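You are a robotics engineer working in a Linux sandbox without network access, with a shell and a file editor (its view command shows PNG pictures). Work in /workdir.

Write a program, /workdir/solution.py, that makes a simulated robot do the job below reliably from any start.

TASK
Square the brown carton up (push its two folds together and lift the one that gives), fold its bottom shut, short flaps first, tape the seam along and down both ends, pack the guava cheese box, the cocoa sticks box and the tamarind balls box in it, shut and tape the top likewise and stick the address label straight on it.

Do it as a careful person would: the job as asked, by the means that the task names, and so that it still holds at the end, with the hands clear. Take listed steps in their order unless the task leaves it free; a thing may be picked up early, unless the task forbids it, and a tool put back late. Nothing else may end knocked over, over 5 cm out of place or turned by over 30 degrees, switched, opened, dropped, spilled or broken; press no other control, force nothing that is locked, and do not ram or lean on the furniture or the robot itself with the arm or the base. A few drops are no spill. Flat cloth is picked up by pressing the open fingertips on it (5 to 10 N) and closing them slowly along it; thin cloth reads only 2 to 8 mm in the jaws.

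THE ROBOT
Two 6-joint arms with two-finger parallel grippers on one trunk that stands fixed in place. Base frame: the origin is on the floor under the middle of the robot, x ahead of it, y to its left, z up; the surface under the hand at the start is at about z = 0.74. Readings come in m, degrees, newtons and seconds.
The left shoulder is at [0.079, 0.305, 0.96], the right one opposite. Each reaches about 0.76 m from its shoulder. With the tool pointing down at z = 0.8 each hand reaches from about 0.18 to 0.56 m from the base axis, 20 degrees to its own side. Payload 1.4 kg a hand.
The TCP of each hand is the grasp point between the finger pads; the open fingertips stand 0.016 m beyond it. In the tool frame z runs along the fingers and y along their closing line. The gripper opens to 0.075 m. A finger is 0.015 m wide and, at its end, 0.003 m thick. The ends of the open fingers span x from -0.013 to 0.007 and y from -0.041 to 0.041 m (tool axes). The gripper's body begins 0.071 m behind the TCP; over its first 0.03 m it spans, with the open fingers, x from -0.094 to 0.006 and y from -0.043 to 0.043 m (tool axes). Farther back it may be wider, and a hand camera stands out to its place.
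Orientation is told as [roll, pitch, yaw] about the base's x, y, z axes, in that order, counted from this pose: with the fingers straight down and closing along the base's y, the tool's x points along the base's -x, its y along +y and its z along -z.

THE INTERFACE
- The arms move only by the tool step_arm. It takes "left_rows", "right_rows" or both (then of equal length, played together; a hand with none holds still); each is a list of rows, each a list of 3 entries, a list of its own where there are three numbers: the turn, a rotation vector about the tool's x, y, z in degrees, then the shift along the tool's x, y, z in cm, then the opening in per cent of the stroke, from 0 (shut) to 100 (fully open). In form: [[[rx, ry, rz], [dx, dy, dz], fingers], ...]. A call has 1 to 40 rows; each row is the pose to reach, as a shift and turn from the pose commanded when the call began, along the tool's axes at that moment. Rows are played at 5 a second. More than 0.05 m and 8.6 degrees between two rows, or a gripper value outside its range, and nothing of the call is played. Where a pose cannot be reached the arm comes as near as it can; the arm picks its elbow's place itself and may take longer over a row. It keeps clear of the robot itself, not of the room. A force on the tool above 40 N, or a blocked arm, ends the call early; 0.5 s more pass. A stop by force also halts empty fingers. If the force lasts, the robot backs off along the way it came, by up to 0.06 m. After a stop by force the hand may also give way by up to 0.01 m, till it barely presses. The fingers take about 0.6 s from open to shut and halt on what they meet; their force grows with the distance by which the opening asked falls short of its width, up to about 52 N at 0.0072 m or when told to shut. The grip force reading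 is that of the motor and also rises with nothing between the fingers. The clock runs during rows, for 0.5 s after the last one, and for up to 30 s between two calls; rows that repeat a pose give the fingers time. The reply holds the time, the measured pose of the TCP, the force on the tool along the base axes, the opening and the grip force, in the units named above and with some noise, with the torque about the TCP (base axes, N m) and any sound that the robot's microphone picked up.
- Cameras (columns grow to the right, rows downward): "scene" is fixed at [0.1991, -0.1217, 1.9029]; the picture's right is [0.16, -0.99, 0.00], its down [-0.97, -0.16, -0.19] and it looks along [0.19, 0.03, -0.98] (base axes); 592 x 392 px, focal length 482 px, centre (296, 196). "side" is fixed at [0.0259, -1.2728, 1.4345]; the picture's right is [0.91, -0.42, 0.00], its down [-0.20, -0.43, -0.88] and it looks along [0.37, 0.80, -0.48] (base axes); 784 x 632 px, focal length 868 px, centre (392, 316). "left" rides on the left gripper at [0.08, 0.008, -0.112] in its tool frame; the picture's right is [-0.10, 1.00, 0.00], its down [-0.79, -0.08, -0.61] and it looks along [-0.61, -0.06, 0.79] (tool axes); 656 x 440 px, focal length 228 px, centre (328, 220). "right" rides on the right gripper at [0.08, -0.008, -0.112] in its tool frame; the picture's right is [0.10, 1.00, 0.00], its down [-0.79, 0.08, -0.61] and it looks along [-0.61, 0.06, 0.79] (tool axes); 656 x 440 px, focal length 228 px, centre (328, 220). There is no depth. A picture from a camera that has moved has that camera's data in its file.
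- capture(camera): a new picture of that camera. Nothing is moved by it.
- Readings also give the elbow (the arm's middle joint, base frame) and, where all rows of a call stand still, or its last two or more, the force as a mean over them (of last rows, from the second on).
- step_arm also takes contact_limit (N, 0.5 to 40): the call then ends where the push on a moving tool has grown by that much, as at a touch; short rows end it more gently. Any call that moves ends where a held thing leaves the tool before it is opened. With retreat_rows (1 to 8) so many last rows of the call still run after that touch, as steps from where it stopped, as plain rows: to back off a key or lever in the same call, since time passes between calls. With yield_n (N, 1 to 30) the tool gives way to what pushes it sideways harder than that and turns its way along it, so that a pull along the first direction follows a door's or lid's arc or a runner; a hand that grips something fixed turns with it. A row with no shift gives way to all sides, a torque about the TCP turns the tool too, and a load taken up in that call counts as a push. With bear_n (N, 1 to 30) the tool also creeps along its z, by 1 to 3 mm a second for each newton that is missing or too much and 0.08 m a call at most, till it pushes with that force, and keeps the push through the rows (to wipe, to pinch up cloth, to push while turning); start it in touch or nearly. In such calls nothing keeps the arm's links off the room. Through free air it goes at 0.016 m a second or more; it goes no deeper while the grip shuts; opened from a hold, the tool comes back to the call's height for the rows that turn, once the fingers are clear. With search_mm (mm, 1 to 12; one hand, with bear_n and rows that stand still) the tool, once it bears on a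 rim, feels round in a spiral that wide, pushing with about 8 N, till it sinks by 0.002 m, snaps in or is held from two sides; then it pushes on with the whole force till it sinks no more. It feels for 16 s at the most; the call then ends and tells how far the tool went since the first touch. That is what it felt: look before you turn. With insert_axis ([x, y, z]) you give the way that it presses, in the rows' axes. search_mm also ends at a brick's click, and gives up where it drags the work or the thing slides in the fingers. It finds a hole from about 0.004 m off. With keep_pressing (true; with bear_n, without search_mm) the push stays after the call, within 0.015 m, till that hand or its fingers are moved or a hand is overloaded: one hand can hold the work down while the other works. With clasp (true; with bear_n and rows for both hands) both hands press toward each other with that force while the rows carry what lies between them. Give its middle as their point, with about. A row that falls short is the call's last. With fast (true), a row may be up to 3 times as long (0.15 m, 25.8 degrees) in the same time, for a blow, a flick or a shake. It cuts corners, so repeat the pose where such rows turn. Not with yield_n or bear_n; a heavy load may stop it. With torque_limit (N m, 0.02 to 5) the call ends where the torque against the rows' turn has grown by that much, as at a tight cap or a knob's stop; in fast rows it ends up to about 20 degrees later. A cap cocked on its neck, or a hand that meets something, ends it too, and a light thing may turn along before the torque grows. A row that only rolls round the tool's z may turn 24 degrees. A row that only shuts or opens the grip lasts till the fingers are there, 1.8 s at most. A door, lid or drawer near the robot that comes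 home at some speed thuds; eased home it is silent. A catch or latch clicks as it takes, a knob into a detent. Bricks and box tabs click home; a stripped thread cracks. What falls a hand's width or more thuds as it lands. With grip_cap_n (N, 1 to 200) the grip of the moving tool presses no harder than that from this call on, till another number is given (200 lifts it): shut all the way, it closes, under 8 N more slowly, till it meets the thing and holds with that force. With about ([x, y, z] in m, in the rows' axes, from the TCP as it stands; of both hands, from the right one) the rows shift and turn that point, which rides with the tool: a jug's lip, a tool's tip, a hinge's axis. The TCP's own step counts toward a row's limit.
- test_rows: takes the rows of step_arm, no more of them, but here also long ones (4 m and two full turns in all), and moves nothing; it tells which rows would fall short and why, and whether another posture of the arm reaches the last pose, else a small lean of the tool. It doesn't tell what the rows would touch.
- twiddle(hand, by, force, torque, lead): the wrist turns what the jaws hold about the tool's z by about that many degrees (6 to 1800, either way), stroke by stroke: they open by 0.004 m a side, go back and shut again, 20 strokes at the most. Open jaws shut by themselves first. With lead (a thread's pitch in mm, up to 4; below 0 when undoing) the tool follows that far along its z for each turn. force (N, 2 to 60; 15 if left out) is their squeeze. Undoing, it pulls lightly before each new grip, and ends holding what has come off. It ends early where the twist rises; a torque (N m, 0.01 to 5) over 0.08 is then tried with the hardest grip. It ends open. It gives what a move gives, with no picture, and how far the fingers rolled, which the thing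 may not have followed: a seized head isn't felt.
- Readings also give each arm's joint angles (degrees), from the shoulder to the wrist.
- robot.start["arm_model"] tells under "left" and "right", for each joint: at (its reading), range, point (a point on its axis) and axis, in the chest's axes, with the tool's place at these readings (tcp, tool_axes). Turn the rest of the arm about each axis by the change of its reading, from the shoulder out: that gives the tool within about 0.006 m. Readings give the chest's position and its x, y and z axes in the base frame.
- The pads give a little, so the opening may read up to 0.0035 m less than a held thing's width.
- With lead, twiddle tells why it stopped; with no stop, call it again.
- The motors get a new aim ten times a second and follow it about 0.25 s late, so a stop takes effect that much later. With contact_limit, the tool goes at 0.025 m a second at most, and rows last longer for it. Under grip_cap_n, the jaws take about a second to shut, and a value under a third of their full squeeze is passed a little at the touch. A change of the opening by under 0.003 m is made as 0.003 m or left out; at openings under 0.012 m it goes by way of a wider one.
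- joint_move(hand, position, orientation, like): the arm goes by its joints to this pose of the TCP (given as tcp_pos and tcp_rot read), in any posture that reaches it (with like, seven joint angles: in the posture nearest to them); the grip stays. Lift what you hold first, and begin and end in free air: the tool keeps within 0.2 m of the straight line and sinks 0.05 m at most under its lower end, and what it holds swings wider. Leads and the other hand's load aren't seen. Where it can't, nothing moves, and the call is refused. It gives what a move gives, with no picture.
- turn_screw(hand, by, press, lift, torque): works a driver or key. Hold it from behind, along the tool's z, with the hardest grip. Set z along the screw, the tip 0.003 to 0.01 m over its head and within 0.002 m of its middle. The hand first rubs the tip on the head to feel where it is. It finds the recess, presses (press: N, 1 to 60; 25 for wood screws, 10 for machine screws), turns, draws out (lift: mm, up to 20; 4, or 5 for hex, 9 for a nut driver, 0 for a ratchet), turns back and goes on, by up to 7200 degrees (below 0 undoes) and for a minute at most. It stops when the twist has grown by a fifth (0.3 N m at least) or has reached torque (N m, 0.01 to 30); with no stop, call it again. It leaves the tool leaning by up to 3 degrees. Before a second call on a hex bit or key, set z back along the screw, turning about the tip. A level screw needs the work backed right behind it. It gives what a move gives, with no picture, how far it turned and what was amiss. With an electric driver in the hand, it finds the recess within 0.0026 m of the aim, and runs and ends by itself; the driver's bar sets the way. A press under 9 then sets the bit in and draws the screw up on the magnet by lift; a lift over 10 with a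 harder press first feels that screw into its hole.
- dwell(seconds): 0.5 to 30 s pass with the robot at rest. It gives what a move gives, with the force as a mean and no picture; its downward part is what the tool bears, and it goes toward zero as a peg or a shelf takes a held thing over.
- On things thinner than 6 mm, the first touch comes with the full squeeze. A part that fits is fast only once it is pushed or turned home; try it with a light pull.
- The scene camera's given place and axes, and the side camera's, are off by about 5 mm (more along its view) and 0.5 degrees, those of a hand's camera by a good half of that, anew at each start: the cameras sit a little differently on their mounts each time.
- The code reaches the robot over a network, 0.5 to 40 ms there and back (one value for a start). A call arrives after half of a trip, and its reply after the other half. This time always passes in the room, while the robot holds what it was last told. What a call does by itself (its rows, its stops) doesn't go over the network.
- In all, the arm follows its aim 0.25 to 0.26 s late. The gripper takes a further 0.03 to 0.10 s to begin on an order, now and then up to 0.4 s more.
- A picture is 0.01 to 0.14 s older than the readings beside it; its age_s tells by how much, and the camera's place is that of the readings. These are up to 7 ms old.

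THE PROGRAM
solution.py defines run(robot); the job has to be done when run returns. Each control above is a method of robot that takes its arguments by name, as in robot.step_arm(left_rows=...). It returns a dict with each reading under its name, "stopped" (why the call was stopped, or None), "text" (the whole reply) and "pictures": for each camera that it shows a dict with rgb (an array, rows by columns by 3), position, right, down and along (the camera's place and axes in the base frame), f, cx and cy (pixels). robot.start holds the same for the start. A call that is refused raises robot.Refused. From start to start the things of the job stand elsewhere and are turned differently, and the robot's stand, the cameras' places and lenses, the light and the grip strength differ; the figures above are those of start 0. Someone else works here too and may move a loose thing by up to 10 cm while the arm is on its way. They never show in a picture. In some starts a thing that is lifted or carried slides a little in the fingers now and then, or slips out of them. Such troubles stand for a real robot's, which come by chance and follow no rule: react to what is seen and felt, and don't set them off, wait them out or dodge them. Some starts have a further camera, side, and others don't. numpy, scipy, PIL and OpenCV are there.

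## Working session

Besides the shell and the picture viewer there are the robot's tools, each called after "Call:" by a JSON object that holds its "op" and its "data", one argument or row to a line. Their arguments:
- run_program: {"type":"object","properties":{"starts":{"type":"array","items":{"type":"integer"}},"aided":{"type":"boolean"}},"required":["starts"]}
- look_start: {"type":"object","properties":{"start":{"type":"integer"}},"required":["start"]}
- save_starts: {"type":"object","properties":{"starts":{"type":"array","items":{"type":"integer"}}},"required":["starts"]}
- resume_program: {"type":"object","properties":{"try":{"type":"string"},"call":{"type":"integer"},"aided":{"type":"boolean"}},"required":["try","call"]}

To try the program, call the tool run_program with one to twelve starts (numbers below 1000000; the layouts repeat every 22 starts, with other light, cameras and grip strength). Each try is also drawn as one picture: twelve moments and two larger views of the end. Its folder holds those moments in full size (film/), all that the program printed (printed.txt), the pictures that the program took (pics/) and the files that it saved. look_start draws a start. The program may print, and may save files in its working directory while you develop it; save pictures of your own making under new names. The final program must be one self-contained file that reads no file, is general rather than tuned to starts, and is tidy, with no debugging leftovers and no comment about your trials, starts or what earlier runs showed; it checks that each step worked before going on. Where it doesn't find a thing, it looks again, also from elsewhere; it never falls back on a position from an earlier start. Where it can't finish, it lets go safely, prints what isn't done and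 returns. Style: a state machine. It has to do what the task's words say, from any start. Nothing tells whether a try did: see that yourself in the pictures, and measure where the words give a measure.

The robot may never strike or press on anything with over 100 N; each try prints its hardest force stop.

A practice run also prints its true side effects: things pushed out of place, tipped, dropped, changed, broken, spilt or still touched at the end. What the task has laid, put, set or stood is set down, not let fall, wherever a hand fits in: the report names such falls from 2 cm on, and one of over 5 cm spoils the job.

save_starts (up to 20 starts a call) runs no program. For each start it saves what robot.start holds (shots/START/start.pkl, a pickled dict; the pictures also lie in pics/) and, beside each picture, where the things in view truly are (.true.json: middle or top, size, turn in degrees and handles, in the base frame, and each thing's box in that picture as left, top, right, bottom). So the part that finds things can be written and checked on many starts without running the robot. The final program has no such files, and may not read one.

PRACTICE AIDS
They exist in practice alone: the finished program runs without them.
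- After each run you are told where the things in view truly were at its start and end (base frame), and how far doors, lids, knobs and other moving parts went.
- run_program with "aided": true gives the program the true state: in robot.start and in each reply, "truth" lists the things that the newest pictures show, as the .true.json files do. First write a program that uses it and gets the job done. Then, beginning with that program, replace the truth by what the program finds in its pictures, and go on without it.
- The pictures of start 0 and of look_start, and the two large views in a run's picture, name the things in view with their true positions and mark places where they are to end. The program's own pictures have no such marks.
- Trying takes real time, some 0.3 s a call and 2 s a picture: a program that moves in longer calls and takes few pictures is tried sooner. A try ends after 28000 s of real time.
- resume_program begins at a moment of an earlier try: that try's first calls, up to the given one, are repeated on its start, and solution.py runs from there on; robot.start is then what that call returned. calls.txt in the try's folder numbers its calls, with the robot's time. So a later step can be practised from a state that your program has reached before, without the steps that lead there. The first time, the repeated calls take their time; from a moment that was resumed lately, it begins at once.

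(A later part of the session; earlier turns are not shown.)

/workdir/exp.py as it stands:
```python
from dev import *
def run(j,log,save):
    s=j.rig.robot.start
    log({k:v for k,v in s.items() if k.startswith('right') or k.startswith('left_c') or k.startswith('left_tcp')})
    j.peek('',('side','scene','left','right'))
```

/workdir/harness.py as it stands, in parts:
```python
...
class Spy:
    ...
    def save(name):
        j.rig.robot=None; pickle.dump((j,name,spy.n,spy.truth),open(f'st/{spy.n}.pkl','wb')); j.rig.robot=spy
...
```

```bash
cd /workdir && sed -n 1310,1410p solution.py; sed -n 1536,1622p solution.py; sed -n 1833,1890p solution.py; sed -n 1958,1985p solution.py; sed -n 2435,2480p solution.py; cat runs/175_start167/printed.txt
```

```text
class Skills:
    """Looking at things, picking them up and putting them down."""

    def __init__(self, robot):
        self.world = World()
        self.rig = Rig(robot, self.world)
        self.left, self.right = self.rig.arms
        self.carton, self.gun, self.label = self.world.carton, self.world.gun, self.world.label

    def park(self, *arms):
        for arm in arms:
            self.rig.travel(arm, arm.tool(np.array([35.0 * arm.side, 0, 80, 40, 0, 0])), FULL_OPENING)

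    def recover(self):
        """Stop pressing, put down what is held and draw the hands back, as far as each of that goes."""
        arms = sorted(self.rig.arms, key=lambda arm: bool(arm.load))
        for arm, step in [*itertools.product(arms, [self.withdraw]), *itertools.product(arms, [self.put_back, self.park])]:
            try:
                step(arm)
            except Trouble as trouble:
                print(f'While drawing the {arm.name} hand back: {trouble}.')

    def withdraw(self, arm):
        """Take a hand a little way off what it touches or pinches."""
        rig, obstacles = self.rig, self.world.obstacles()
        if rig.room(arm, arm.joints(arm.pose), obstacles) < 0.015:
            pose = arm.pose
            rig.move(arm, pose)
            if not arm.load and arm.opening > arm.jaws + 0.001:
                rig.grip(arm, min(arm.opening + 0.015, FULL_OPENING))
            ways = [pose.backed(back).raised(up) for back, up in ((0.04, 0.01), (0.03, 0.03), (0, 0.05), (0.02, 0.15))]
            rig.move(arm, best_of(ways, lambda way: rig.ease(arm, [way], obstacles))[0] or ways[0], speed=0.05)

    def put_back(self, arm):
        if arm.load and arm.load is not self.label:
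            self.put_down(arm, arm.load.pose)

    def face(self, arm, target, dips=(60, 45, 75), distances=(0.3, 0.36, 0.25, 0.45)):
        """Bring a hand to where its camera has a point in plain view."""
        obstacles, other = self.world.obstacles(), self.rig.other(arm)
        beside = other.bulk(other.goal)
        options = (viewpoint(target, aim(arm.bearing(target) + arm.side * swing, dip), distance)
                   for distance in distances for dip in dips for swing in (-25, 0, -45, 20))
        pose = choose(options, lambda pose: min(self.rig.ease(arm, [pose], obstacles, FULL_OPENING),
                                                1000 * ball_gap(arm.balls(arm.joints(pose)), beside)),
                      'get a look', 15)
        self.rig.travel(arm, pose, FULL_OPENING)

    def find(self, thing, *arms):
        """Find a thing with the scene camera and these hands' cameras, or else from elsewhere."""
        rig = self.rig
        views = [rig.look(owner) for owner in (rig.scene, *arms)]
        if self.world.locate(thing, views):
            return views
        for arm in rig.arms:
            if not arm.load:
                self.park(arm)
        views = [rig.look(rig.scene)]
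        for arm in rig.arms:
            if not arm.load:
                with contextlib.suppress(Trouble):
                    self.face(arm, thing.pose.p, distances=(0.36, 0.45, 0.6))
                views.append(rig.look(arm))
                self.park(arm)
        if not self.world.locate(thing, views):
            raise Trouble(f'the {thing.name} is not to be seen')
        return views

    def take_stock(self):
        """Look for those of the loose things that are not seen where they were."""
        world, views = self.world, [self.rig.look(self.rig.scene)]
        for thing in world.things:
            if thing.on_table and is_gone(thing, world.evidence(thing, views)):
                world.locate(thing, views)

    def approach(self, thing, poses, jaws):
        """Bring hands to poses that were planned for a thing, and see that it is still there."""
        planned = thing.pose
        jaws = jaws if isinstance(jaws, dict) else dict.fromkeys(poses, jaws)
        for arm, pose in poses.items():
            self.rig.travel(arm, pose, jaws[arm])
        self.find(thing, *poses)
        if not thing.pose.is_near(planned, 0.015, 8):
            raise Moved(f'the {thing.name} has moved')
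        for arm, pose in poses.items():
            self.rig.travel(arm, pose, jaws[arm])

    def seems_moved(self, thing, arm):
        """Whether a hand's picture casts doubt on a thing's place."""
        seen, view = copy.deepcopy(thing), self.rig.look(arm)
        evidence = {(seen, view): self.world.evidence(thing, [view])[thing, view]}
        fit({seen: thing.x}, evidence, (30, 20, 12, 8, 5, 3))
        return is_gone(thing, evidence) or not seen.pose.is_near(thing.pose, 0.012, 10)

    def close_in(self, ways, speed=0.05):
        """Go to the first pose of each hand's way, settle there and go on slowly."""
        self.rig.move_together({arm: way[:1] for arm, way in ways.items()})
        self.rig.settle(*ways)
        self.rig.move_together({arm: way[1:] for arm, way in ways.items()}, speed)

    def touch_down(self, arm, pose):
        self.find(box, arm)

    def drag(self, thing, arm, way, jaws, load):
        """Drag a thing under the fingertips; way gives their first and last pose for the thing as it lies."""
        rig = self.rig
        self.park(rig.other(arm))
        self.approach(thing, {arm: way()[0].raised(HOVER)}, jaws)
        (first, last), thing.handled = way(), True
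        self.close_in({arm: [first.raised(0.015), first]}, 0.03)
        rig.shove(arm, last, load)
        rig.move(arm, last, last.raised(HOVER))
        thing.x[:2] += (last @ TIP - first @ TIP)[:2]
        self.find(thing, arm)

    def drag_out(self, thing, is_good):
        """Drag a thing that no hand can take, by its top, to a good and free place nearby."""
        rig, obstacles, parts = self.rig, self.world.obstacles(but=[thing]), thing.shape()
        point = np.r_[parts[-1].mean(0)[:2], parts[..., 2].max()]
        spots = by_distance(grid(thing.x, 0.16, 0.16, 0.02), thing.pose.p)[1:]
        places = filter(is_good, self.free_places(thing, [self.world.leaflet], spots, thing.x[2:3], depth=-0.02))

        def way(place, dip, roll, azimuth):
            return [tip_at(pose @ point, aim(azimuth, dip, roll)) for pose in (thing.pose, place)]

        def ease(option):
            return rig.ease(option[-1], sum(map(column, way(*option[:-1])), []), obstacles, BRACE_JAWS)

        *option, arm = choose(itertools.product(itertools.islice(places, 6), (90, 105, 120, 70, 55, 40),
                                                (0, 90, -90), range(-120, 121, 30), rig.arms),
                              ease, f'move the {thing.name}')
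        self.drag(thing, arm, lambda: way(*option), BRACE_JAWS, 9)
        raise Moved(f'the {thing.name} has been dragged into the open')

    def free_places(self, thing, zones, spots, yaws, margin=0.035, depth=0.025):
        """Poses of a thing on the table that are clear of some zones and of the other things."""
        others = [other.bulk() for other in self.world.things + [self.label] if other.on_table and other is not thing]
        others, zones = Solids(np.concatenate([[self.world.leaflet]] + others)), Solids(zones)
        for spot, yaw in itertools.product(spots, yaws):
            place = Pose(spot, rz(yaw))
            balls = placed(place, thing.balls)
            if zones.gap(balls) > 0 and others.gap(balls) > margin and self.world.depth_on_top(balls[:, :3]).min() > depth:
                yield place

    def gun_ease(self, place, grip=Gun.GRIP):
        """How easily the tape gun can be grasped at a place."""
        pose = place @ grip
        return least(lambda: self.right.slack(pose), lambda: self.rig.ease(
            self.right, column(pose), self.world.obstacles(but=[self.gun]), Gun.jaws))

    def slide_gun(self, places):
        """Slide the tape gun by its handle to the first of the places that the hand can follow, if there is one."""
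        rig, gun, arm = self.rig, self.gun, self.right
        holds = {grip: self.gun_ease(gun.pose, grip) for grip in gun.SLIDING_GRIPS if not gun.on_edge}
        way = best_of(itertools.product(places, holds),
                      lambda way: least(lambda: holds[way[1]], lambda: self.gun_ease(*way)))[0]
        if way:
            place, grip = way
            self.take(arm, gun, grip)
            rig.move(arm, *[gun.pose.toward(place, share) @ grip for share in np.linspace(0.2, 1, 5)], speed=0.06)
            rig.settle(arm)
            self.release(arm)
            self.find(gun, arm)
        return bool(way)

    def fetch_gun(self, places):
        """Carry the tape gun, as it has fallen, to one of these places: the canted jaws roll it into their grip."""
        rig, gun, arm = self.rig, self.gun, self.right
        obstacles = self.world.obstacles(but=[gun])

        def grip(lean, cant=0):
            return Pose((-0.045, -0.017, 0.026 if gun.on_edge else 0.033), rx(cant) @ aim(180, 90 - lean))

        def ease(hold):
            pose = gun.pose @ gun.stance @ grip(*hold)
            return rig.ease(arm, [pose.backed(HOVER), *column(pose)], obstacles, gun.jaws)

        cants = (28, 20, 36) if gun.on_edge else (-15, -22, -30)
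        hold = best_of(itertools.product((15, 0, 30, -15), cants), ease)[0]
        place = hold and best_of(places, lambda place: self.gun_ease(place, grip(hold[0])))[0]
        if place:
            self.take(arm, gun, gun.stance @ grip(*hold), away=Pose.backed)
            arm.grip, gun.x = grip(hold[0]), np.r_[place.p[:2], place.yaw, 0]
            rig.move(arm, arm.goal.raised(HOVER))
            self.put_down(arm, place)
            self.find(gun, arm)
        return bool(place)

class Job(Skills):
    """The states of the job. Each looks at how things stand, and does what is left to do."""

    def __init__(self, robot):
        super().__init__(robot)
        self.bench = self.squaring_place = None
        self.turning_spot = self.zones = None
        self.packed = []

    def run(self, state=0):
        """Go through the states. One that fails is entered again, till its patience is used up."""
        setbacks = collections.Counter()
        while state < len(STATES) and setbacks[state] < PATIENCE:
            name, step = STATES[state]
            try:
                step(self)
                state += 1
            except Moved:
                setbacks[state] += 1
                if self.right.load:
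                    self.recover()
            except (Trouble, ValueError, IndexError) as trouble:
                print(f'While trying to {name}: {trouble}.')
                setbacks[state] += 3
                self.recover()
        self.recover()
        print('Not done: ' + '; '.join(name for name, _ in STATES[state:]) if STATES[state:] else 'Done.')

    # -------------------------------------------------------------------------- getting ready

    def survey(self):
        """Find all things, and calibrate the arms and the cameras on them."""
        rig, world = self.rig, self.world
        self.park(*rig.arms)
        views = [rig.look(rig.scene)]
        world.find_table(views)
        for thing in world.things:
            world.locate(thing, views)
        for arm in rig.arms:
            for pose in self.survey_poses(arm):
                rig.travel(arm, pose)
                views.append(rig.look(arm))
            self.park(arm)
        fingers = [fingertip_term([view for view in views if view.owner is arm]) for arm in rig.arms]
        for arm in rig.arms:
            world.guess_wrist(arm, views)
        for reaches in ((20, 14, 10, 7, 5), (10, 7, 5)):
            world.calibrate(views, [thing for thing in world.things if thing.on_table], reaches, fingers)
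            world.find_table(views)
            if self.carton.on_table or world.locate(self.carton, views):
                world.orient_flat_carton(views)
        missing = [thing for thing in world.things if not world.locate(thing, views)]
        if missing or not world.locate_label(views):
            raise Trouble(f'the {(missing + [self.label])[0].name} is not to be seen')
        world.calibrate(views, world.things + [self.label], (6, 4, 3, 2, 2), fingers)
        world.find_table(views)
        self.gun.home = self.gun.x.copy()

    def make_room(self):
        self.keep_clear([pose @ block((-0.21, -0.155, 0), (0.21, 0.155, 0.1))
                         for pose in self.sliding_path(self.turning_spot)[1:]], 0.005)

    def keep_clear(self, more_zones=(), gun_overlap=0.03):
        """Move the boxes and the tape gun from where the carton or the hands have to go."""
        gun, zones = self.gun, [self.bench @ END_ROOM, *self.zones, *more_zones]
        self.take_stock()
        for box in 2 * sorted(self.world.boxes, key=lambda box: box.x[0]):
            if box.on_table and Solids(zones).gap(placed(box.pose, box.balls)) < -0.008:
                self.set_aside(box, zones)
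        if Solids(zones[1:]).gap(placed(gun.pose, gun.balls)) < -gun_overlap:
            self.move_gun(zones[1:])

    def gun_places(self, pose, zones):
        """Free places for the tape gun near a pose; first those from which it can be taken up."""
        places = self.free_places(self.gun, zones, grid(pose.p, 0.14, 0.2, 0.02), pose.yaw + np.arange(0, 66, 5),
                                  margin=0.015, depth=-0.04)
        return sorted(places, key=lambda place: (-(min(self.gun_ease(place), 9) // 3),
                                                 norm(np.r_[place.p - pose.p, pose.turn_to(place) / 600])))

    def move_gun(self, zones):
        """Bring the tape gun out of some zones and within reach, by the first means that will do."""
        gun = self.gun
        if not (self.slide_gun(self.gun_places(gun.pose, zones)) or self.fetch_gun(self.gun_places(gun.home_pose, zones))):
            self.drag_out(gun, lambda place: any(self.gun_ease(place, grip) > 8 for grip in gun.SLIDING_GRIPS))
        raise Moved('the tape gun has been moved')

    def take_gun(self):
        self.put_gun_down()
        if self.gun_ease(self.gun.pose) < 3:
            self.move_gun(self.zones[:1])
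        self.take(self.right, self.gun, Gun.GRIP)

    def put_gun_down(self):
        if self.right.load:
            self.put_down(self.right, self.gun.pose)
        if self.gun.handled:
            self.find(self.gun, self.right)
        if self.gun.on_edge:
            self.move_gun(self.zones[:1])

    def put_gun_back(self):
        """Slide the tape gun to where it lay at first; from too far off it is carried there."""
        gun, right = self.gun, self.right
        self.put_gun_down()
        home = gun.home_pose
        if gun.pose.is_near(home, 0.025, 12):
            return
        places = [home.toward(gun.pose, share) for share in (0, 0.1, 0.2)]
        if not (gun.pose.is_near(home, 0.26, 75) and self.slide_gun(places)):
            nearby = self.gun_places(home, self.carton.bulk())[0]
            if gun.pose.is_near(nearby, 0.04, 20):
                print('The tape gun lies as near its place as the hand can bring it.')
                return
            self.take_gun()
            self.rig.move(right, right.goal.raised(0.03))
            self.put_down(right, nearby)
        raise Moved('the tape gun has been moved back')

    # -------------------------------------------------------------------------- the boxes

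    def packing_grip(self, box, place, obstacles):
        """The grip by which the right hand can take a box from a place to pack it; and its ease."""
        return best_of(map(box.end_grip, (0, 180)), lambda grip: self.rig.ease(
            self.right, column(place @ grip), obstacles, box.jaws))

    def set_aside(self, box, zones):
        """Move a box to a free place; if it can be done, to one well inside the table from which it can be packed.

        A hand that reaches none leaves the box halfway for the other.
        """
        standing = self.carton if self.carton.bed is None else Carton.made_up(self.bench, None)
        obstacles = self.world.obstacles([box, self.carton], also=[standing])
The tape gun lies as near its place as the hand can bring it.
Done.
```

```bash
cd /workdir && head -c 1500 runs/175_start167/calls.txt; echo; wc -l runs/175_start167/calls.txt; ls runs/175_start167/pics | wc -l; ls runs/175_start167/pics | tail -30; wc -l harness.py dry.py dev.py; sed -n 1,60p harness.py; nproc
```

```text
1 3.8 s step_arm
2 4.5 s joint_move
3 7.6 s step_arm
4 8.3 s joint_move
5 8.4 s capture
6 16.2 s step_arm
7 16.2 s capture
8 19.7 s step_arm
9 19.7 s capture
10 21.5 s step_arm
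11 21.5 s capture
12 24.7 s step_arm
13 24.7 s capture
14 28.4 s step_arm
15 28.4 s capture
16 32.5 s step_arm
17 32.5 s capture
18 35.0 s step_arm
19 35.0 s capture
20 38.4 s step_arm
21 38.4 s capture
22 40.6 s step_arm
23 40.6 s capture
24 44.6 s step_arm
25 44.6 s capture
26 49.3 s step_arm
27 53.5 s step_arm
28 53.6 s capture
29 55.8 s step_arm
30 55.8 s capture
31 57.9 s step_arm
32 57.9 s capture
33 61.3 s step_arm
34 61.3 s capture
35 64.5 s step_arm
36 64.5 s capture
37 67.8 s step_arm
38 67.8 s capture
39 70.0 s step_arm
40 70.0 s capture
41 71.8 s step_arm
42 71.8 s capture
43 74.0 s step_arm
44 74.0 s capture
45 77.6 s step_arm
46 77.6 s capture
47 82.2 s step_arm
48 112.2 s capture
49 114.2 s step_arm
50 117.0 s step_arm
51 119.5 s step_arm
52 119.5 s capture
53 119.6 s capture
54 120.8 s step_arm
55 120.8 s capture
56 121.8 s step_arm
57 122.8 s step_arm
58 124.5 s step_arm
59 124.5 s capture
60 126.9 s step_arm
61 128.0 s step_arm
62 129.8 s step_arm
63 130.7 s step_arm
64 131.6 s step_arm
65 132.9 s step_arm
66 133.8 s step_arm
67 135.3 s step_arm
68 135.4 s capture
69 135.4 s capture
70 137.8 s step_arm
71 139.3 s step_arm
72 139.3 s capture
73 139.4 s capture
74 141.9 s step_arm
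75 141.9 s capture
76 142.9 s step_arm
77 143.8 s step_arm
78 145.5 s step_arm
79 145.5 s capture
80 148.2 
834 runs/175_start167/calls.txt
466
817_scene.json
817_scene.png
818_left.json
818_left.png
821_scene.json
821_scene.png
822_left.json
822_left.png
832_scene.json
832_scene.png
833_left.json
833_left.png
834_right.json
834_right.png
835_right.json
835_right.png
836_scene.json
836_scene.png
845_right.json
845_right.png
846_scene.json
846_scene.png
851_scene.json
851_scene.png
852_right.json
852_right.png
863_right.json
863_right.png
864_scene.json
864_scene.png
  123 harness.py
   66 dry.py
   69 dev.py
  258 total
"""Dev wrapper: runs job.STATES with logging, overlays, pickles and resume."""
import os,sys,glob,pickle,traceback,time,json
from dev import *
CFG=json.load(open('/workdir/cfg.json'))
def log(*a):
    with open('log.txt','a') as f: print(*a,file=f)
class Spy:
    def __init__(s,robot): s.r=robot; s.start=robot.start; s.Refused=robot.Refused; s.n=0; s.t=robot.start['time']; s.truth={}; s.fresh=set()
    def __getattr__(s,name):
        def f(**kw):
            try: r=getattr(s.r,name)(**kw)
            except s.Refused as e: log('   REFUSED',name,e); raise
            s.n+=1; s.t=r.get('time',s.t)
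            if CFG.get('forces') and name=='step_arm': log(f'   ({s.n})',len(kw.get('right_rows') or kw.get('left_rows')),*[f"{h[0]} F{np.round(r[h+'_contact_force'])} T{np.round(r[h+'_torque'],1)} p{np.array(r[h+'_tcp_pos'])} o{r[h+'_opening']}" for h in CFG['forces']])
            if name!='capture': s.fresh=set()
            else:
                for t in r.get('truth') or []: k=t['name'].replace('brown carton ',''); s.truth[k]=t; s.fresh.add(k)
            h=[l for l in r['text'].splitlines() if l.startswith('heard')]
            if r.get('stopped') or h not in ([],['heard: rip']) or 'out of reach' in r['text']: log(f'   [{s.n}]',r.get('stopped') or '',*h,*[l[:200] for l in r['text'].splitlines() if 'out of reach' in l])
            return r
        return f
def carton_truth(spy):
    t={k:v for k,v in spy.truth.items() if k in spy.fresh}; g=lambda n:t.get(n,{}).get('now',np.nan); c=t.get('brown carton',{})
    P=[(np.array(t[a]['pivot'])+t[b]['pivot'])/2 for a,b in(('front top flap','back bottom flap'),('back top flap','front bottom flap'),('left top flap','right bottom flap'),('right top flap','left bottom flap')) if a in t and b in t]
    f=lambda l:' '.join(f'{v:.0f}' for v in l)
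    return f"mid {np.mean(P,0) if P else None} yaw {c.get('yaw')} wall {g('left wall'):.1f} botLFRB {f([g(x+' bottom flap') for x in('left','front','right','back')])} top {f([g(x+' top flap') for x in('left','front','right','back')])}"
def instrument(spy):
    os.makedirs('im',exist_ok=True); os.makedirs('st',exist_ok=True)
    locate=World.locate
    def loc(w,thing,views,*a,**k):
        before=thing.x.copy()
        if len(views)<=3 or thing is w.boxes[-1]: pickle.dump((w,thing,views,spy.truth),open(f'im/{spy.n:04d}.pkl','wb'))
        ok=locate(w,thing,views,*a,**k)
        if len(views)>3 and ok: return ok
        tr=''
        if thing is w.carton: tr=carton_truth(spy)
        elif thing in true_xy(spy.truth,w): tr=true_xy(spy.truth,w)[thing]
        ag=outline_match(w.evidence(thing,views))
        if len(views)>1 or not ok: log(f'  [{spy.n}] {thing.name[:5]} {"" if ok else "LOST"} {ag:.2f}',thing.x[:2],f'{thing.x[2]:.1f}','|',tr)
        if 1<len(views)<=3: sheet([overlay(v,[thing],at=thing.blocks().mean((0,1)),half=0.22 if thing in(w.carton,w.gun) else 0.12,px=300) for v in views],f'im/{spy.n:04d}.png')
        return ok
    World.locate=loc; fs=World.fit_shape
    def fit_shape(w,views):
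        r=fs(w,views); log(f'      shape {outline_match(w.evidence(w.carton,views)):.2f}',w.carton.x[:2],' '.join(f'{v:.0f}' for v in w.carton.x[2:])); return r
    World.fit_shape=fit_shape
    def peek(j,tag='',cams=('side','scene')):
        ims=[]
        for c in cams:
            if c in spy.start['pictures'] or c!='side' or getattr(j,'has_side',0):
                p=spy.capture(camera=c)['pictures'][c]; v=View(p,{'left':j.left,'right':j.right}.get(c) or Mount(),j.rig.arms,{})
                ims.append(overlay(v,[],at=j.carton.middle.p+(0,0,0.03),half=0.24,px=300))
        sheet(ims,f'im/{spy.n:04d}p.png')
        log(f'  [{spy.n}] peek {tag}',carton_truth(spy),*[f'{a.name[0]} err {((a.pose@TIP-a.goal@TIP)*1e3).round()}' for a in j.rig.arms])
    Job.peek=peek; job.log=log; rl=Strip.roll
    def roll(s,st,rips):
        try: rl(s,st,rips)
        finally: log(f'  [{spy.n}] roll',(s.offset*1e3).round(),s.rig.heard.count('rip'),'of',rips,f'seat {(s.seat.x-s.seat.first)[0]*1e3:.0f} {s.seat.x[3]:.1f}')
    Strip.roll=roll; ke=Skills.seems_moved; ft=job.fit
    def keep_eye_on(j,thing,arm):
        def fit(priors,ev,*a):
2
```

```bash
cd /workdir && sed -n 1415,1430p solution.py; sed -n 1495,1507p solution.py; grep -n "put_gun_down\|put_gun_back\|take_stock\|\.handled" solution.py; sed -n 2660,2705p solution.py
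```

```text
    def take(self, arm, thing, grip, force=200, away=Pose.raised):
        """Grasp a thing, as a rule from above; grip is the tool's pose in the thing's frame."""
        for wary in (True, False):
            self.approach(thing, {arm: away(thing.pose @ grip, HOVER)}, thing.jaws)
            pose = thing.pose @ grip
            self.rig.move(arm, away(pose, 0.04))
            if not (wary and self.seems_moved(thing, arm)):
                self.close_in({arm: [away(pose, 0.04), pose]})
                if not (wary and self.seems_moved(thing, arm)):
                    break
            self.rig.move(arm, away(pose, HOVER))
        self.rig.grip(arm, 0, force)
        if arm.opening < thing.thinnest:
            raise Trouble(f'the {arm.name} hand missed the {thing.name}')
        arm.load, arm.grip, thing.on_table, thing.handled = thing, grip, False, True

    def release(self, arm):
        """Let go of the thing held, which stands on something, and rise from it."""
        jaws = arm.load.jaws
        arm.shed_load()
        self.rig.grip(arm, jaws)
        self.rig.move(arm, arm.goal.raised(HOVER))

    def put_down(self, arm, place):
        pose = place @ arm.grip
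        self.rig.travel(arm, pose.raised(0.03))
        self.close_in({arm: [pose.raised(0.015), pose.raised(-0.001)]}, 0.03)
        self.release(arm)

365:        self.on_table = self.handled = False
454:        return [np.r_[self.x[:3], on_edge] for on_edge in ((0, 1) if self.handled or self.on_edge else (0,))]
957:        if thing.home is not None and not thing.handled:
959:        thing.on_table, thing.handled = True, False
1378:    def take_stock(self):
1429:        arm.load, arm.grip, thing.on_table, thing.handled = thing, grip, False, True
1543:        (first, last), thing.handled = way(), True
1965:        self.take_stock()
2053:            if carton.handled:
2130:        outward, carton.handled = carton.base.R[:, 0], True
2168:            carton.x, carton.handled = believed, True
2436:        self.put_gun_down()
2441:    def put_gun_down(self):
2444:        if self.gun.handled:
2449:    def put_gun_back(self):
2452:        self.put_gun_down()
2495:        self.take_stock()
2496:        if any(self.has_dropped_in(box) for box in world.boxes if box.on_table and box.handled):
2585:            if not label.handled:
2601:        arm.load, arm.grip, label.on_table, label.handled = label, grip, False, True
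2608:            if self.label.handled and world.see_label(carton.rim @ LABEL_PLACE, self.look_over()):
2691:          ('put the tape gun down', Job.put_gun_down),
2699:          ('put the tape gun back', Job.put_gun_back),
PATIENCE = 18
CREASING_TIME = 8
NEARLY_FLAT, SQUARE = 10, 87
BEST_BENCH = np.array([0.425, -0.11, TABLE])
BENCH_YAW = -90
END_ROOM = block((0, -0.15, 0), (0.33, 0.15, 0.2))
SLANT = np.array([-0.094, 0, -0.05])
FINGER_EDGE = np.array([0.007, 0, 0.016])
FLAP_JAWS = 0.04
CREASE = ((0, 10, 48, 90), (0, 1.5, 7.5, 12), (0.07, 0.07, 0.037, 0.047))
LABEL_PLACE = Pose((0, -0.035, Carton.CARD / 2))
LABEL_LAYING = Label.tipped(21, 0.035)
HANDOVER = np.array([0.33, 0.09, TABLE])
FLAT_SHEET = lattice((-0.178, -0.122, 0), (0.178, 0.122, 0))
FOLD_FORCES = ((2, 15, 30, 45, 65, 94, 115, 137), (15, 15, 12, 8, 6, 3.5, 0.5, 0), (0, 1, 2, 3, 5, 10, 9, 9))


def fold_grip(corner):
    """The pose that pushes at the free fold, in the frame of the wall on the table."""
    c, s = cos_sin(corner)
    return tip_at((Carton.LENGTH / 2 + Carton.WIDTH * c, 0, Carton.WIDTH * s - 0.0034), aim(180, 45, 90))


STATES = [('survey the table', Job.survey),
          ('lay out the work', Job.lay_out),
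          ('make room', Job.make_room),
          ('slide the flat carton into reach', Job.slide_carton),
          ('square the carton up', Job.square),
          ('stand it on its top', Job.stand_up),
          ('fold the bottom shut', Job.fold_flaps),
          ('tape the bottom', Job.tape),
          ('put the tape gun down', Job.put_gun_down),
          ('lay the carton on its end', Job.lay_on_end),
          ('stand it on its bottom', Job.stand_up),
          ('pack the first box', Job.pack),
          ('pack the second box', Job.pack),
          ('pack the third box', Job.pack),
          ('fold the top shut', Job.fold_flaps),
          ('tape the top', Job.tape),
          ('put the tape gun back', Job.put_gun_back),
          ('lay the label on', Job.lay_label),
          ('press the label down', Job.press_label)]


def run(robot):
    Job(robot).run()
```

```bash
cd /workdir && awk '$2>1100' runs/175_start167/calls.txt | awk '{printf "%s:%s:%s ", $1,$2,substr($4,1,4)}'; echo; ls runs/175_start167/pics | grep png | tail -70 | tr '\n' ' '; cat runs/175_start167/pics/864_scene.json; cat runs/175_start167/pics/863_right.json; ls runs/175_start167/film; cat _v.py | head -40
```

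```text
676:1100.2:step 677:1101.1:step 678:1102.0:step 679:1102.9:step 680:1102.9:capt 681:1104.0:step 682:1104.9:step 683:1105.8:step 684:1105.8:capt 685:1107.3:step 686:1109.9:step 687:1109.9:capt 688:1111.7:step 689:1112.7:step 690:1113.6:step 691:1114.5:step 692:1114.5:capt 693:1115.5:step 694:1116.4:step 695:1117.3:step 696:1117.3:capt 697:1118.4:step 698:1119.3:step 699:1120.2:step 700:1120.2:capt 701:1121.2:step 702:1122.1:step 703:1123.0:step 704:1123.0:capt 705:1124.0:step 706:1125.3:step 707:1128.7:step 708:1131.4:step 709:1134.5:step 710:1134.5:capt 711:1136.2:step 712:1137.1:step 713:1138.2:step 714:1139.3:step 715:1139.3:capt 716:1140.5:step 717:1141.6:step 718:1142.7:step 719:1142.7:capt 720:1144.0:step 721:1145.1:step 722:1146.2:step 723:1146.2:capt 724:1147.2:step 725:1148.1:step 726:1149.0:step 727:1149.0:capt 728:1150.0:step 729:1150.9:step 730:1151.8:step 731:1151.8:capt 732:1153.3:step 733:1155.8:step 734:1162.2:test 735:1162.2:test 736:1165.2:step 737:1168.5:step 738:1171.3:step 739:1171.3:capt 740:1173.2:step 741:1174.1:step 742:1175.0:step 743:1175.9:step 744:1175.9:capt 745:1177.0:step 746:1177.9:step 747:1178.8:step 748:1178.8:capt 749:1180.2:step 750:1181.2:step 751:1183.7:step 752:1186.6:step 753:1189.7:step 754:1193.0:step 755:1202.0:step 756:1202.8:step 757:1203.8:step 758:1205.1:step 759:1206.0:step 760:1207.5:step 761:1207.5:capt 762:1207.6:capt 763:1211.0:step 764:1211.0:capt 765:1211.0:capt 766:1212.3:step 767:1212.3:capt 768:1213.3:step 769:1214.2:step 770:1215.9:step 771:1215.9:capt 772:1217.3:step 773:1218.4:step 774:1222.0:step 775:1222.9:step 776:1223.8:step 777:1225.1:step 778:1226.0:step 779:1227.5:step 780:1227.5:capt 781:1227.6:capt 782:1231.9:step 783:1234.0:step 784:1237.5:step 785:1237.5:capt 786:1237.7:capt 787:1240.8:step 788:1242.9:step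 789:1242.9:capt 790:1243.0:capt 791:1244.0:step 792:1244.9:step 793:1247.0:step 794:1249.1:step 795:1250.2:step 796:1253.3:step 797:1258.7:step 798:1260.8:step 799:1263.3:step 800:1263.3:capt 801:1263.4:capt 802:1263.5:capt 803:1263.7:capt 804:1263.8:capt 805:1264.8:step 806:1265.7:step 807:1267.4:step 808:1268.9:step 809:1269.8:step 810:1271.9:step 811:1273.0:step 812:1275.1:step 813:1275.2:capt 814:1275.3:capt 815:1278.9:step 816:1283.0:step 817:1285.2:step 818:1286.1:step 819:1286.1:capt 820:1286.2:capt 821:1289.8:step 822:1293.5:step 823:1297.7:step 824:1301.8:step 825:1305.5:step 826:1309.6:step 827:1313.7:step 828:1317.4:step 829:1321.5:step 830:1323.8:step 831:1323.8:capt 832:1324.0:capt 833:1326.5:step 834:1329.2:step 
589_left.png 591_left.png 595_left.png 604_scene.png 605_left.png 606_scene.png 611_scene.png 612_right.png 614_right.png 618_right.png 622_scene.png 623_right.png 629_right.png 630_scene.png 635_scene.png 636_left.png 637_right.png 647_scene.png 648_left.png 679_scene.png 680_left.png 681_right.png 684_scene.png 685_right.png 687_right.png 691_right.png 693_right.png 698_scene.png 699_left.png 700_right.png 706_right.png 711_right.png 715_right.png 718_right.png 723_right.png 727_right.png 731_right.png 735_right.png 741_right.png 746_right.png 750_right.png 754_right.png 759_right.png 763_right.png 771_right.png 776_right.png 780_right.png 793_scene.png 794_right.png 796_scene.png 797_right.png 799_right.png 803_right.png 812_scene.png 813_right.png 817_scene.png 818_left.png 821_scene.png 822_left.png 832_scene.png 833_left.png 834_right.png 835_right.png 836_scene.png 845_right.png 846_scene.png 851_scene.png 852_right.png 863_right.png 864_scene.png {"position": [-0.0637, -0.0668, 2.0393], "right": [0.0637, -0.998, 0.0], "down": [-0.9508, -0.0607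, -0.3037], "along": [0.3031, 0.0193, -0.9528], "f": 538.5, "cx": 296.0, "cy": 196.0, "age_s": 0.039}{"position": [0.3164, -0.1329, 1.0505], "right": [-0.7042, 0.7087, 0.0423], "down": [0.6103, 0.5737, 0.5464], "along": [0.363, 0.4106, -0.8364], "f": 228.2, "cx": 328.0, "cy": 220.0, "age_s": 0.037}00_0s.png
01_165s.png
02_386s.png
03_555s.png
04_817s.png
05_880s.png
06_927s.png
07_994s.png
08_1208s.png
09_1243s.png
10_1275s.png
11_1329s.png
from dev import *
import json
run=sys.argv[1]; ims=[]
for s in sys.argv[2:]:
    d=f'runs/{run}_start{s}'; f=sorted(glob.glob(d+'/film/11_*.png'))[0]; im=np.array(Image.open(f).convert('RGB'))
    p=json.load(open(d+'/pics/000_scene.json')); R=np.column_stack([p['right'],p['down'],p['along']])
    l=(np.array((0.42,{'146':-0.32,'139':-0.2}.get(s,-0.11),0.82))-p['position'])@R; k=im.shape[1]/(2*p['cx'])
    c=(l[:2]/l[2]*p['f']+(p['cx'],p['cy']))*k; r=0.19*p['f']/l[2]*k; sc=320/(2*r)
    o=cv2.warpAffine(im,np.c_[np.eye(2)*sc,-(c-r)*sc],(320,320),flags=cv2.INTER_CUBIC); cv2.putText(o,s,(4,18),0,0.6,(255,255,0),2); ims.append(o)
sheet(ims,n=4)
```

View /workdir/runs/175_start167/film.png

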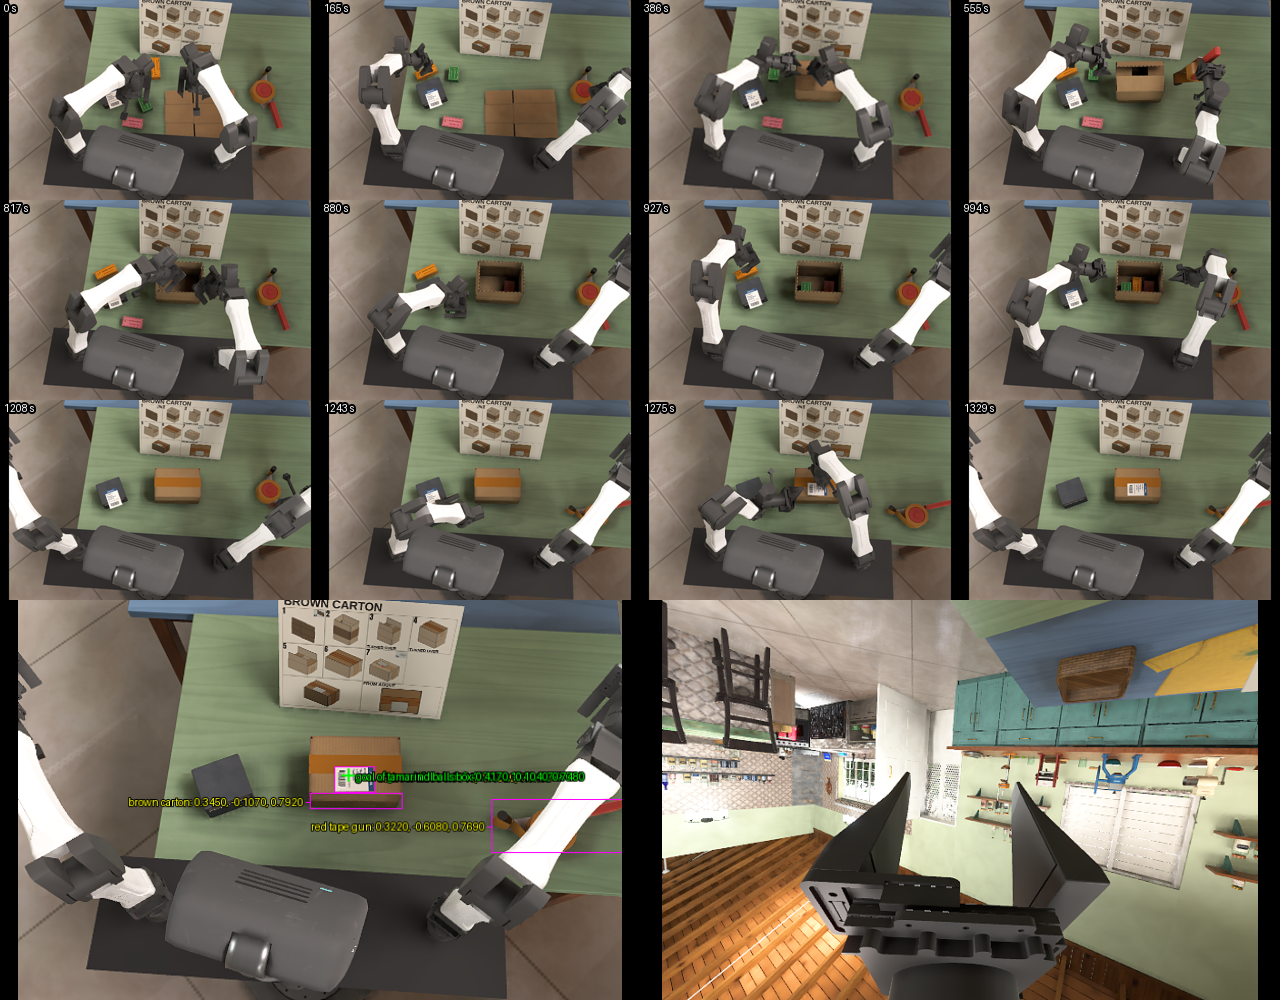

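```bash
cd /workdir && cmp job.py solution.py && python3 - <<'E'
from PIL import Image, ImageDraw
d='runs/175_start167/pics/'
names=['604_scene','606_scene','611_scene','622_scene','630_scene','635_scene','679_scene','684_scene','685_right','793_scene','794_right','812_scene']
S=Image.new('RGB',(4*400,3*268))
for i,n in enumerate(names):
    im=Image.open(d+n+'.png').convert('RGB').resize((400,268)); ImageDraw.Draw(im).text((4,4),n,fill=(255,255,0)); S.paste(im,((i%4)*400,(i//4)*268))
S.save('tmp/g167.png')
E
sed -n 700,732p solution.py; sed -n 2485,2500p solution.py
```

```text
    def mask_robot(self):
        self.robot = self.draw(ROBOT_HEAD[None])[0] * (self.owner not in self.postures)
        for arm, (q, opening) in self.postures.items():
            balls = arm.balls(q + arm.x[:6], opening)
            for pixel, depth, radius in zip(*self.project(balls[:, :3]), balls[:, 3]):
                if depth > radius + 0.03:
                    slant = math.hypot(self.focal, norm(pixel - self.centre))
                    cv2.circle(self.robot, pixel.round().astype(int).tolist(),
                               int(slant * (radius + 0.004) / depth) + 2, 1, -1)

    def draw(self, blocks):
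        """The blocks' silhouette, and the edges of their outlines as pairs of corner numbers."""
        mask, edges = np.zeros(self.size, np.uint8), []
        for k, (pixels, depths) in enumerate(zip(*self.project(blocks))):
            if depths.min() > 0.02:
                hull = cv2.convexHull(pixels.astype(np.float32), returnPoints=False).ravel()
                cv2.fillConvexPoly(mask, (pixels[hull] * 16).round().astype(np.int32), 1, shift=4)
                edges += zip(8 * k + hull, 8 * k + np.roll(hull, -1))
        return mask, np.array(edges, int).reshape(-1, 2)

    def evidence(self, thing, others):
        """Per pixel: 1 in the thing's colours, -1 in others, 0 where something may hide it.

        Thin print on it is passed over, and white amid its colours counts half, as a gleam.
        """
        weights = np.array([thing.colours.get(name, -1) for name in COLOURS], np.float32)
        shown = cv2.morphologyEx(weights[self.colour], cv2.MORPH_CLOSE, np.ones((5, 5)))
        shown += np.float32((shown == 0) & (cv2.blur(np.float32(shown == 1), (61, 61)) > 0.05)) / 2
        hidden = self.robot.copy()
        for other in others:
            hidden |= cv2.dilate(self.draw(other.bulk())[0], np.ones((3, 3)))
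        return shown * (1 - hidden)

        halfway = self.free_places(box, [self.world.leaflet], spots[norm(spots - box.pose.p) > 0.1], yaws, depth=0.04)

        def risk(place):
            return np.digitize(self.world.depth_on_top(place @ box.parts).min(), (0.04, 0.03, 0.02))

        self.carry_box(box, sorted(itertools.islice(handy, 300), key=risk), sorted(places, key=risk), tight, halfway)

    def pack(self):
        """Put the handiest box in the carton: the first two at its ends, the third between them."""
        rig, world, carton, arm = self.rig, self.world, self.carton, self.right
        self.take_stock()
        if any(self.has_dropped_in(box) for box in world.boxes if box.on_table and box.handled):
            return
        end = (1, -1, 0)[len(self.packed)]
        grips = {box: self.packing_grip(box, box.pose, world.obstacles([box]))
                 for box in world.boxes if box not in self.packed}
```

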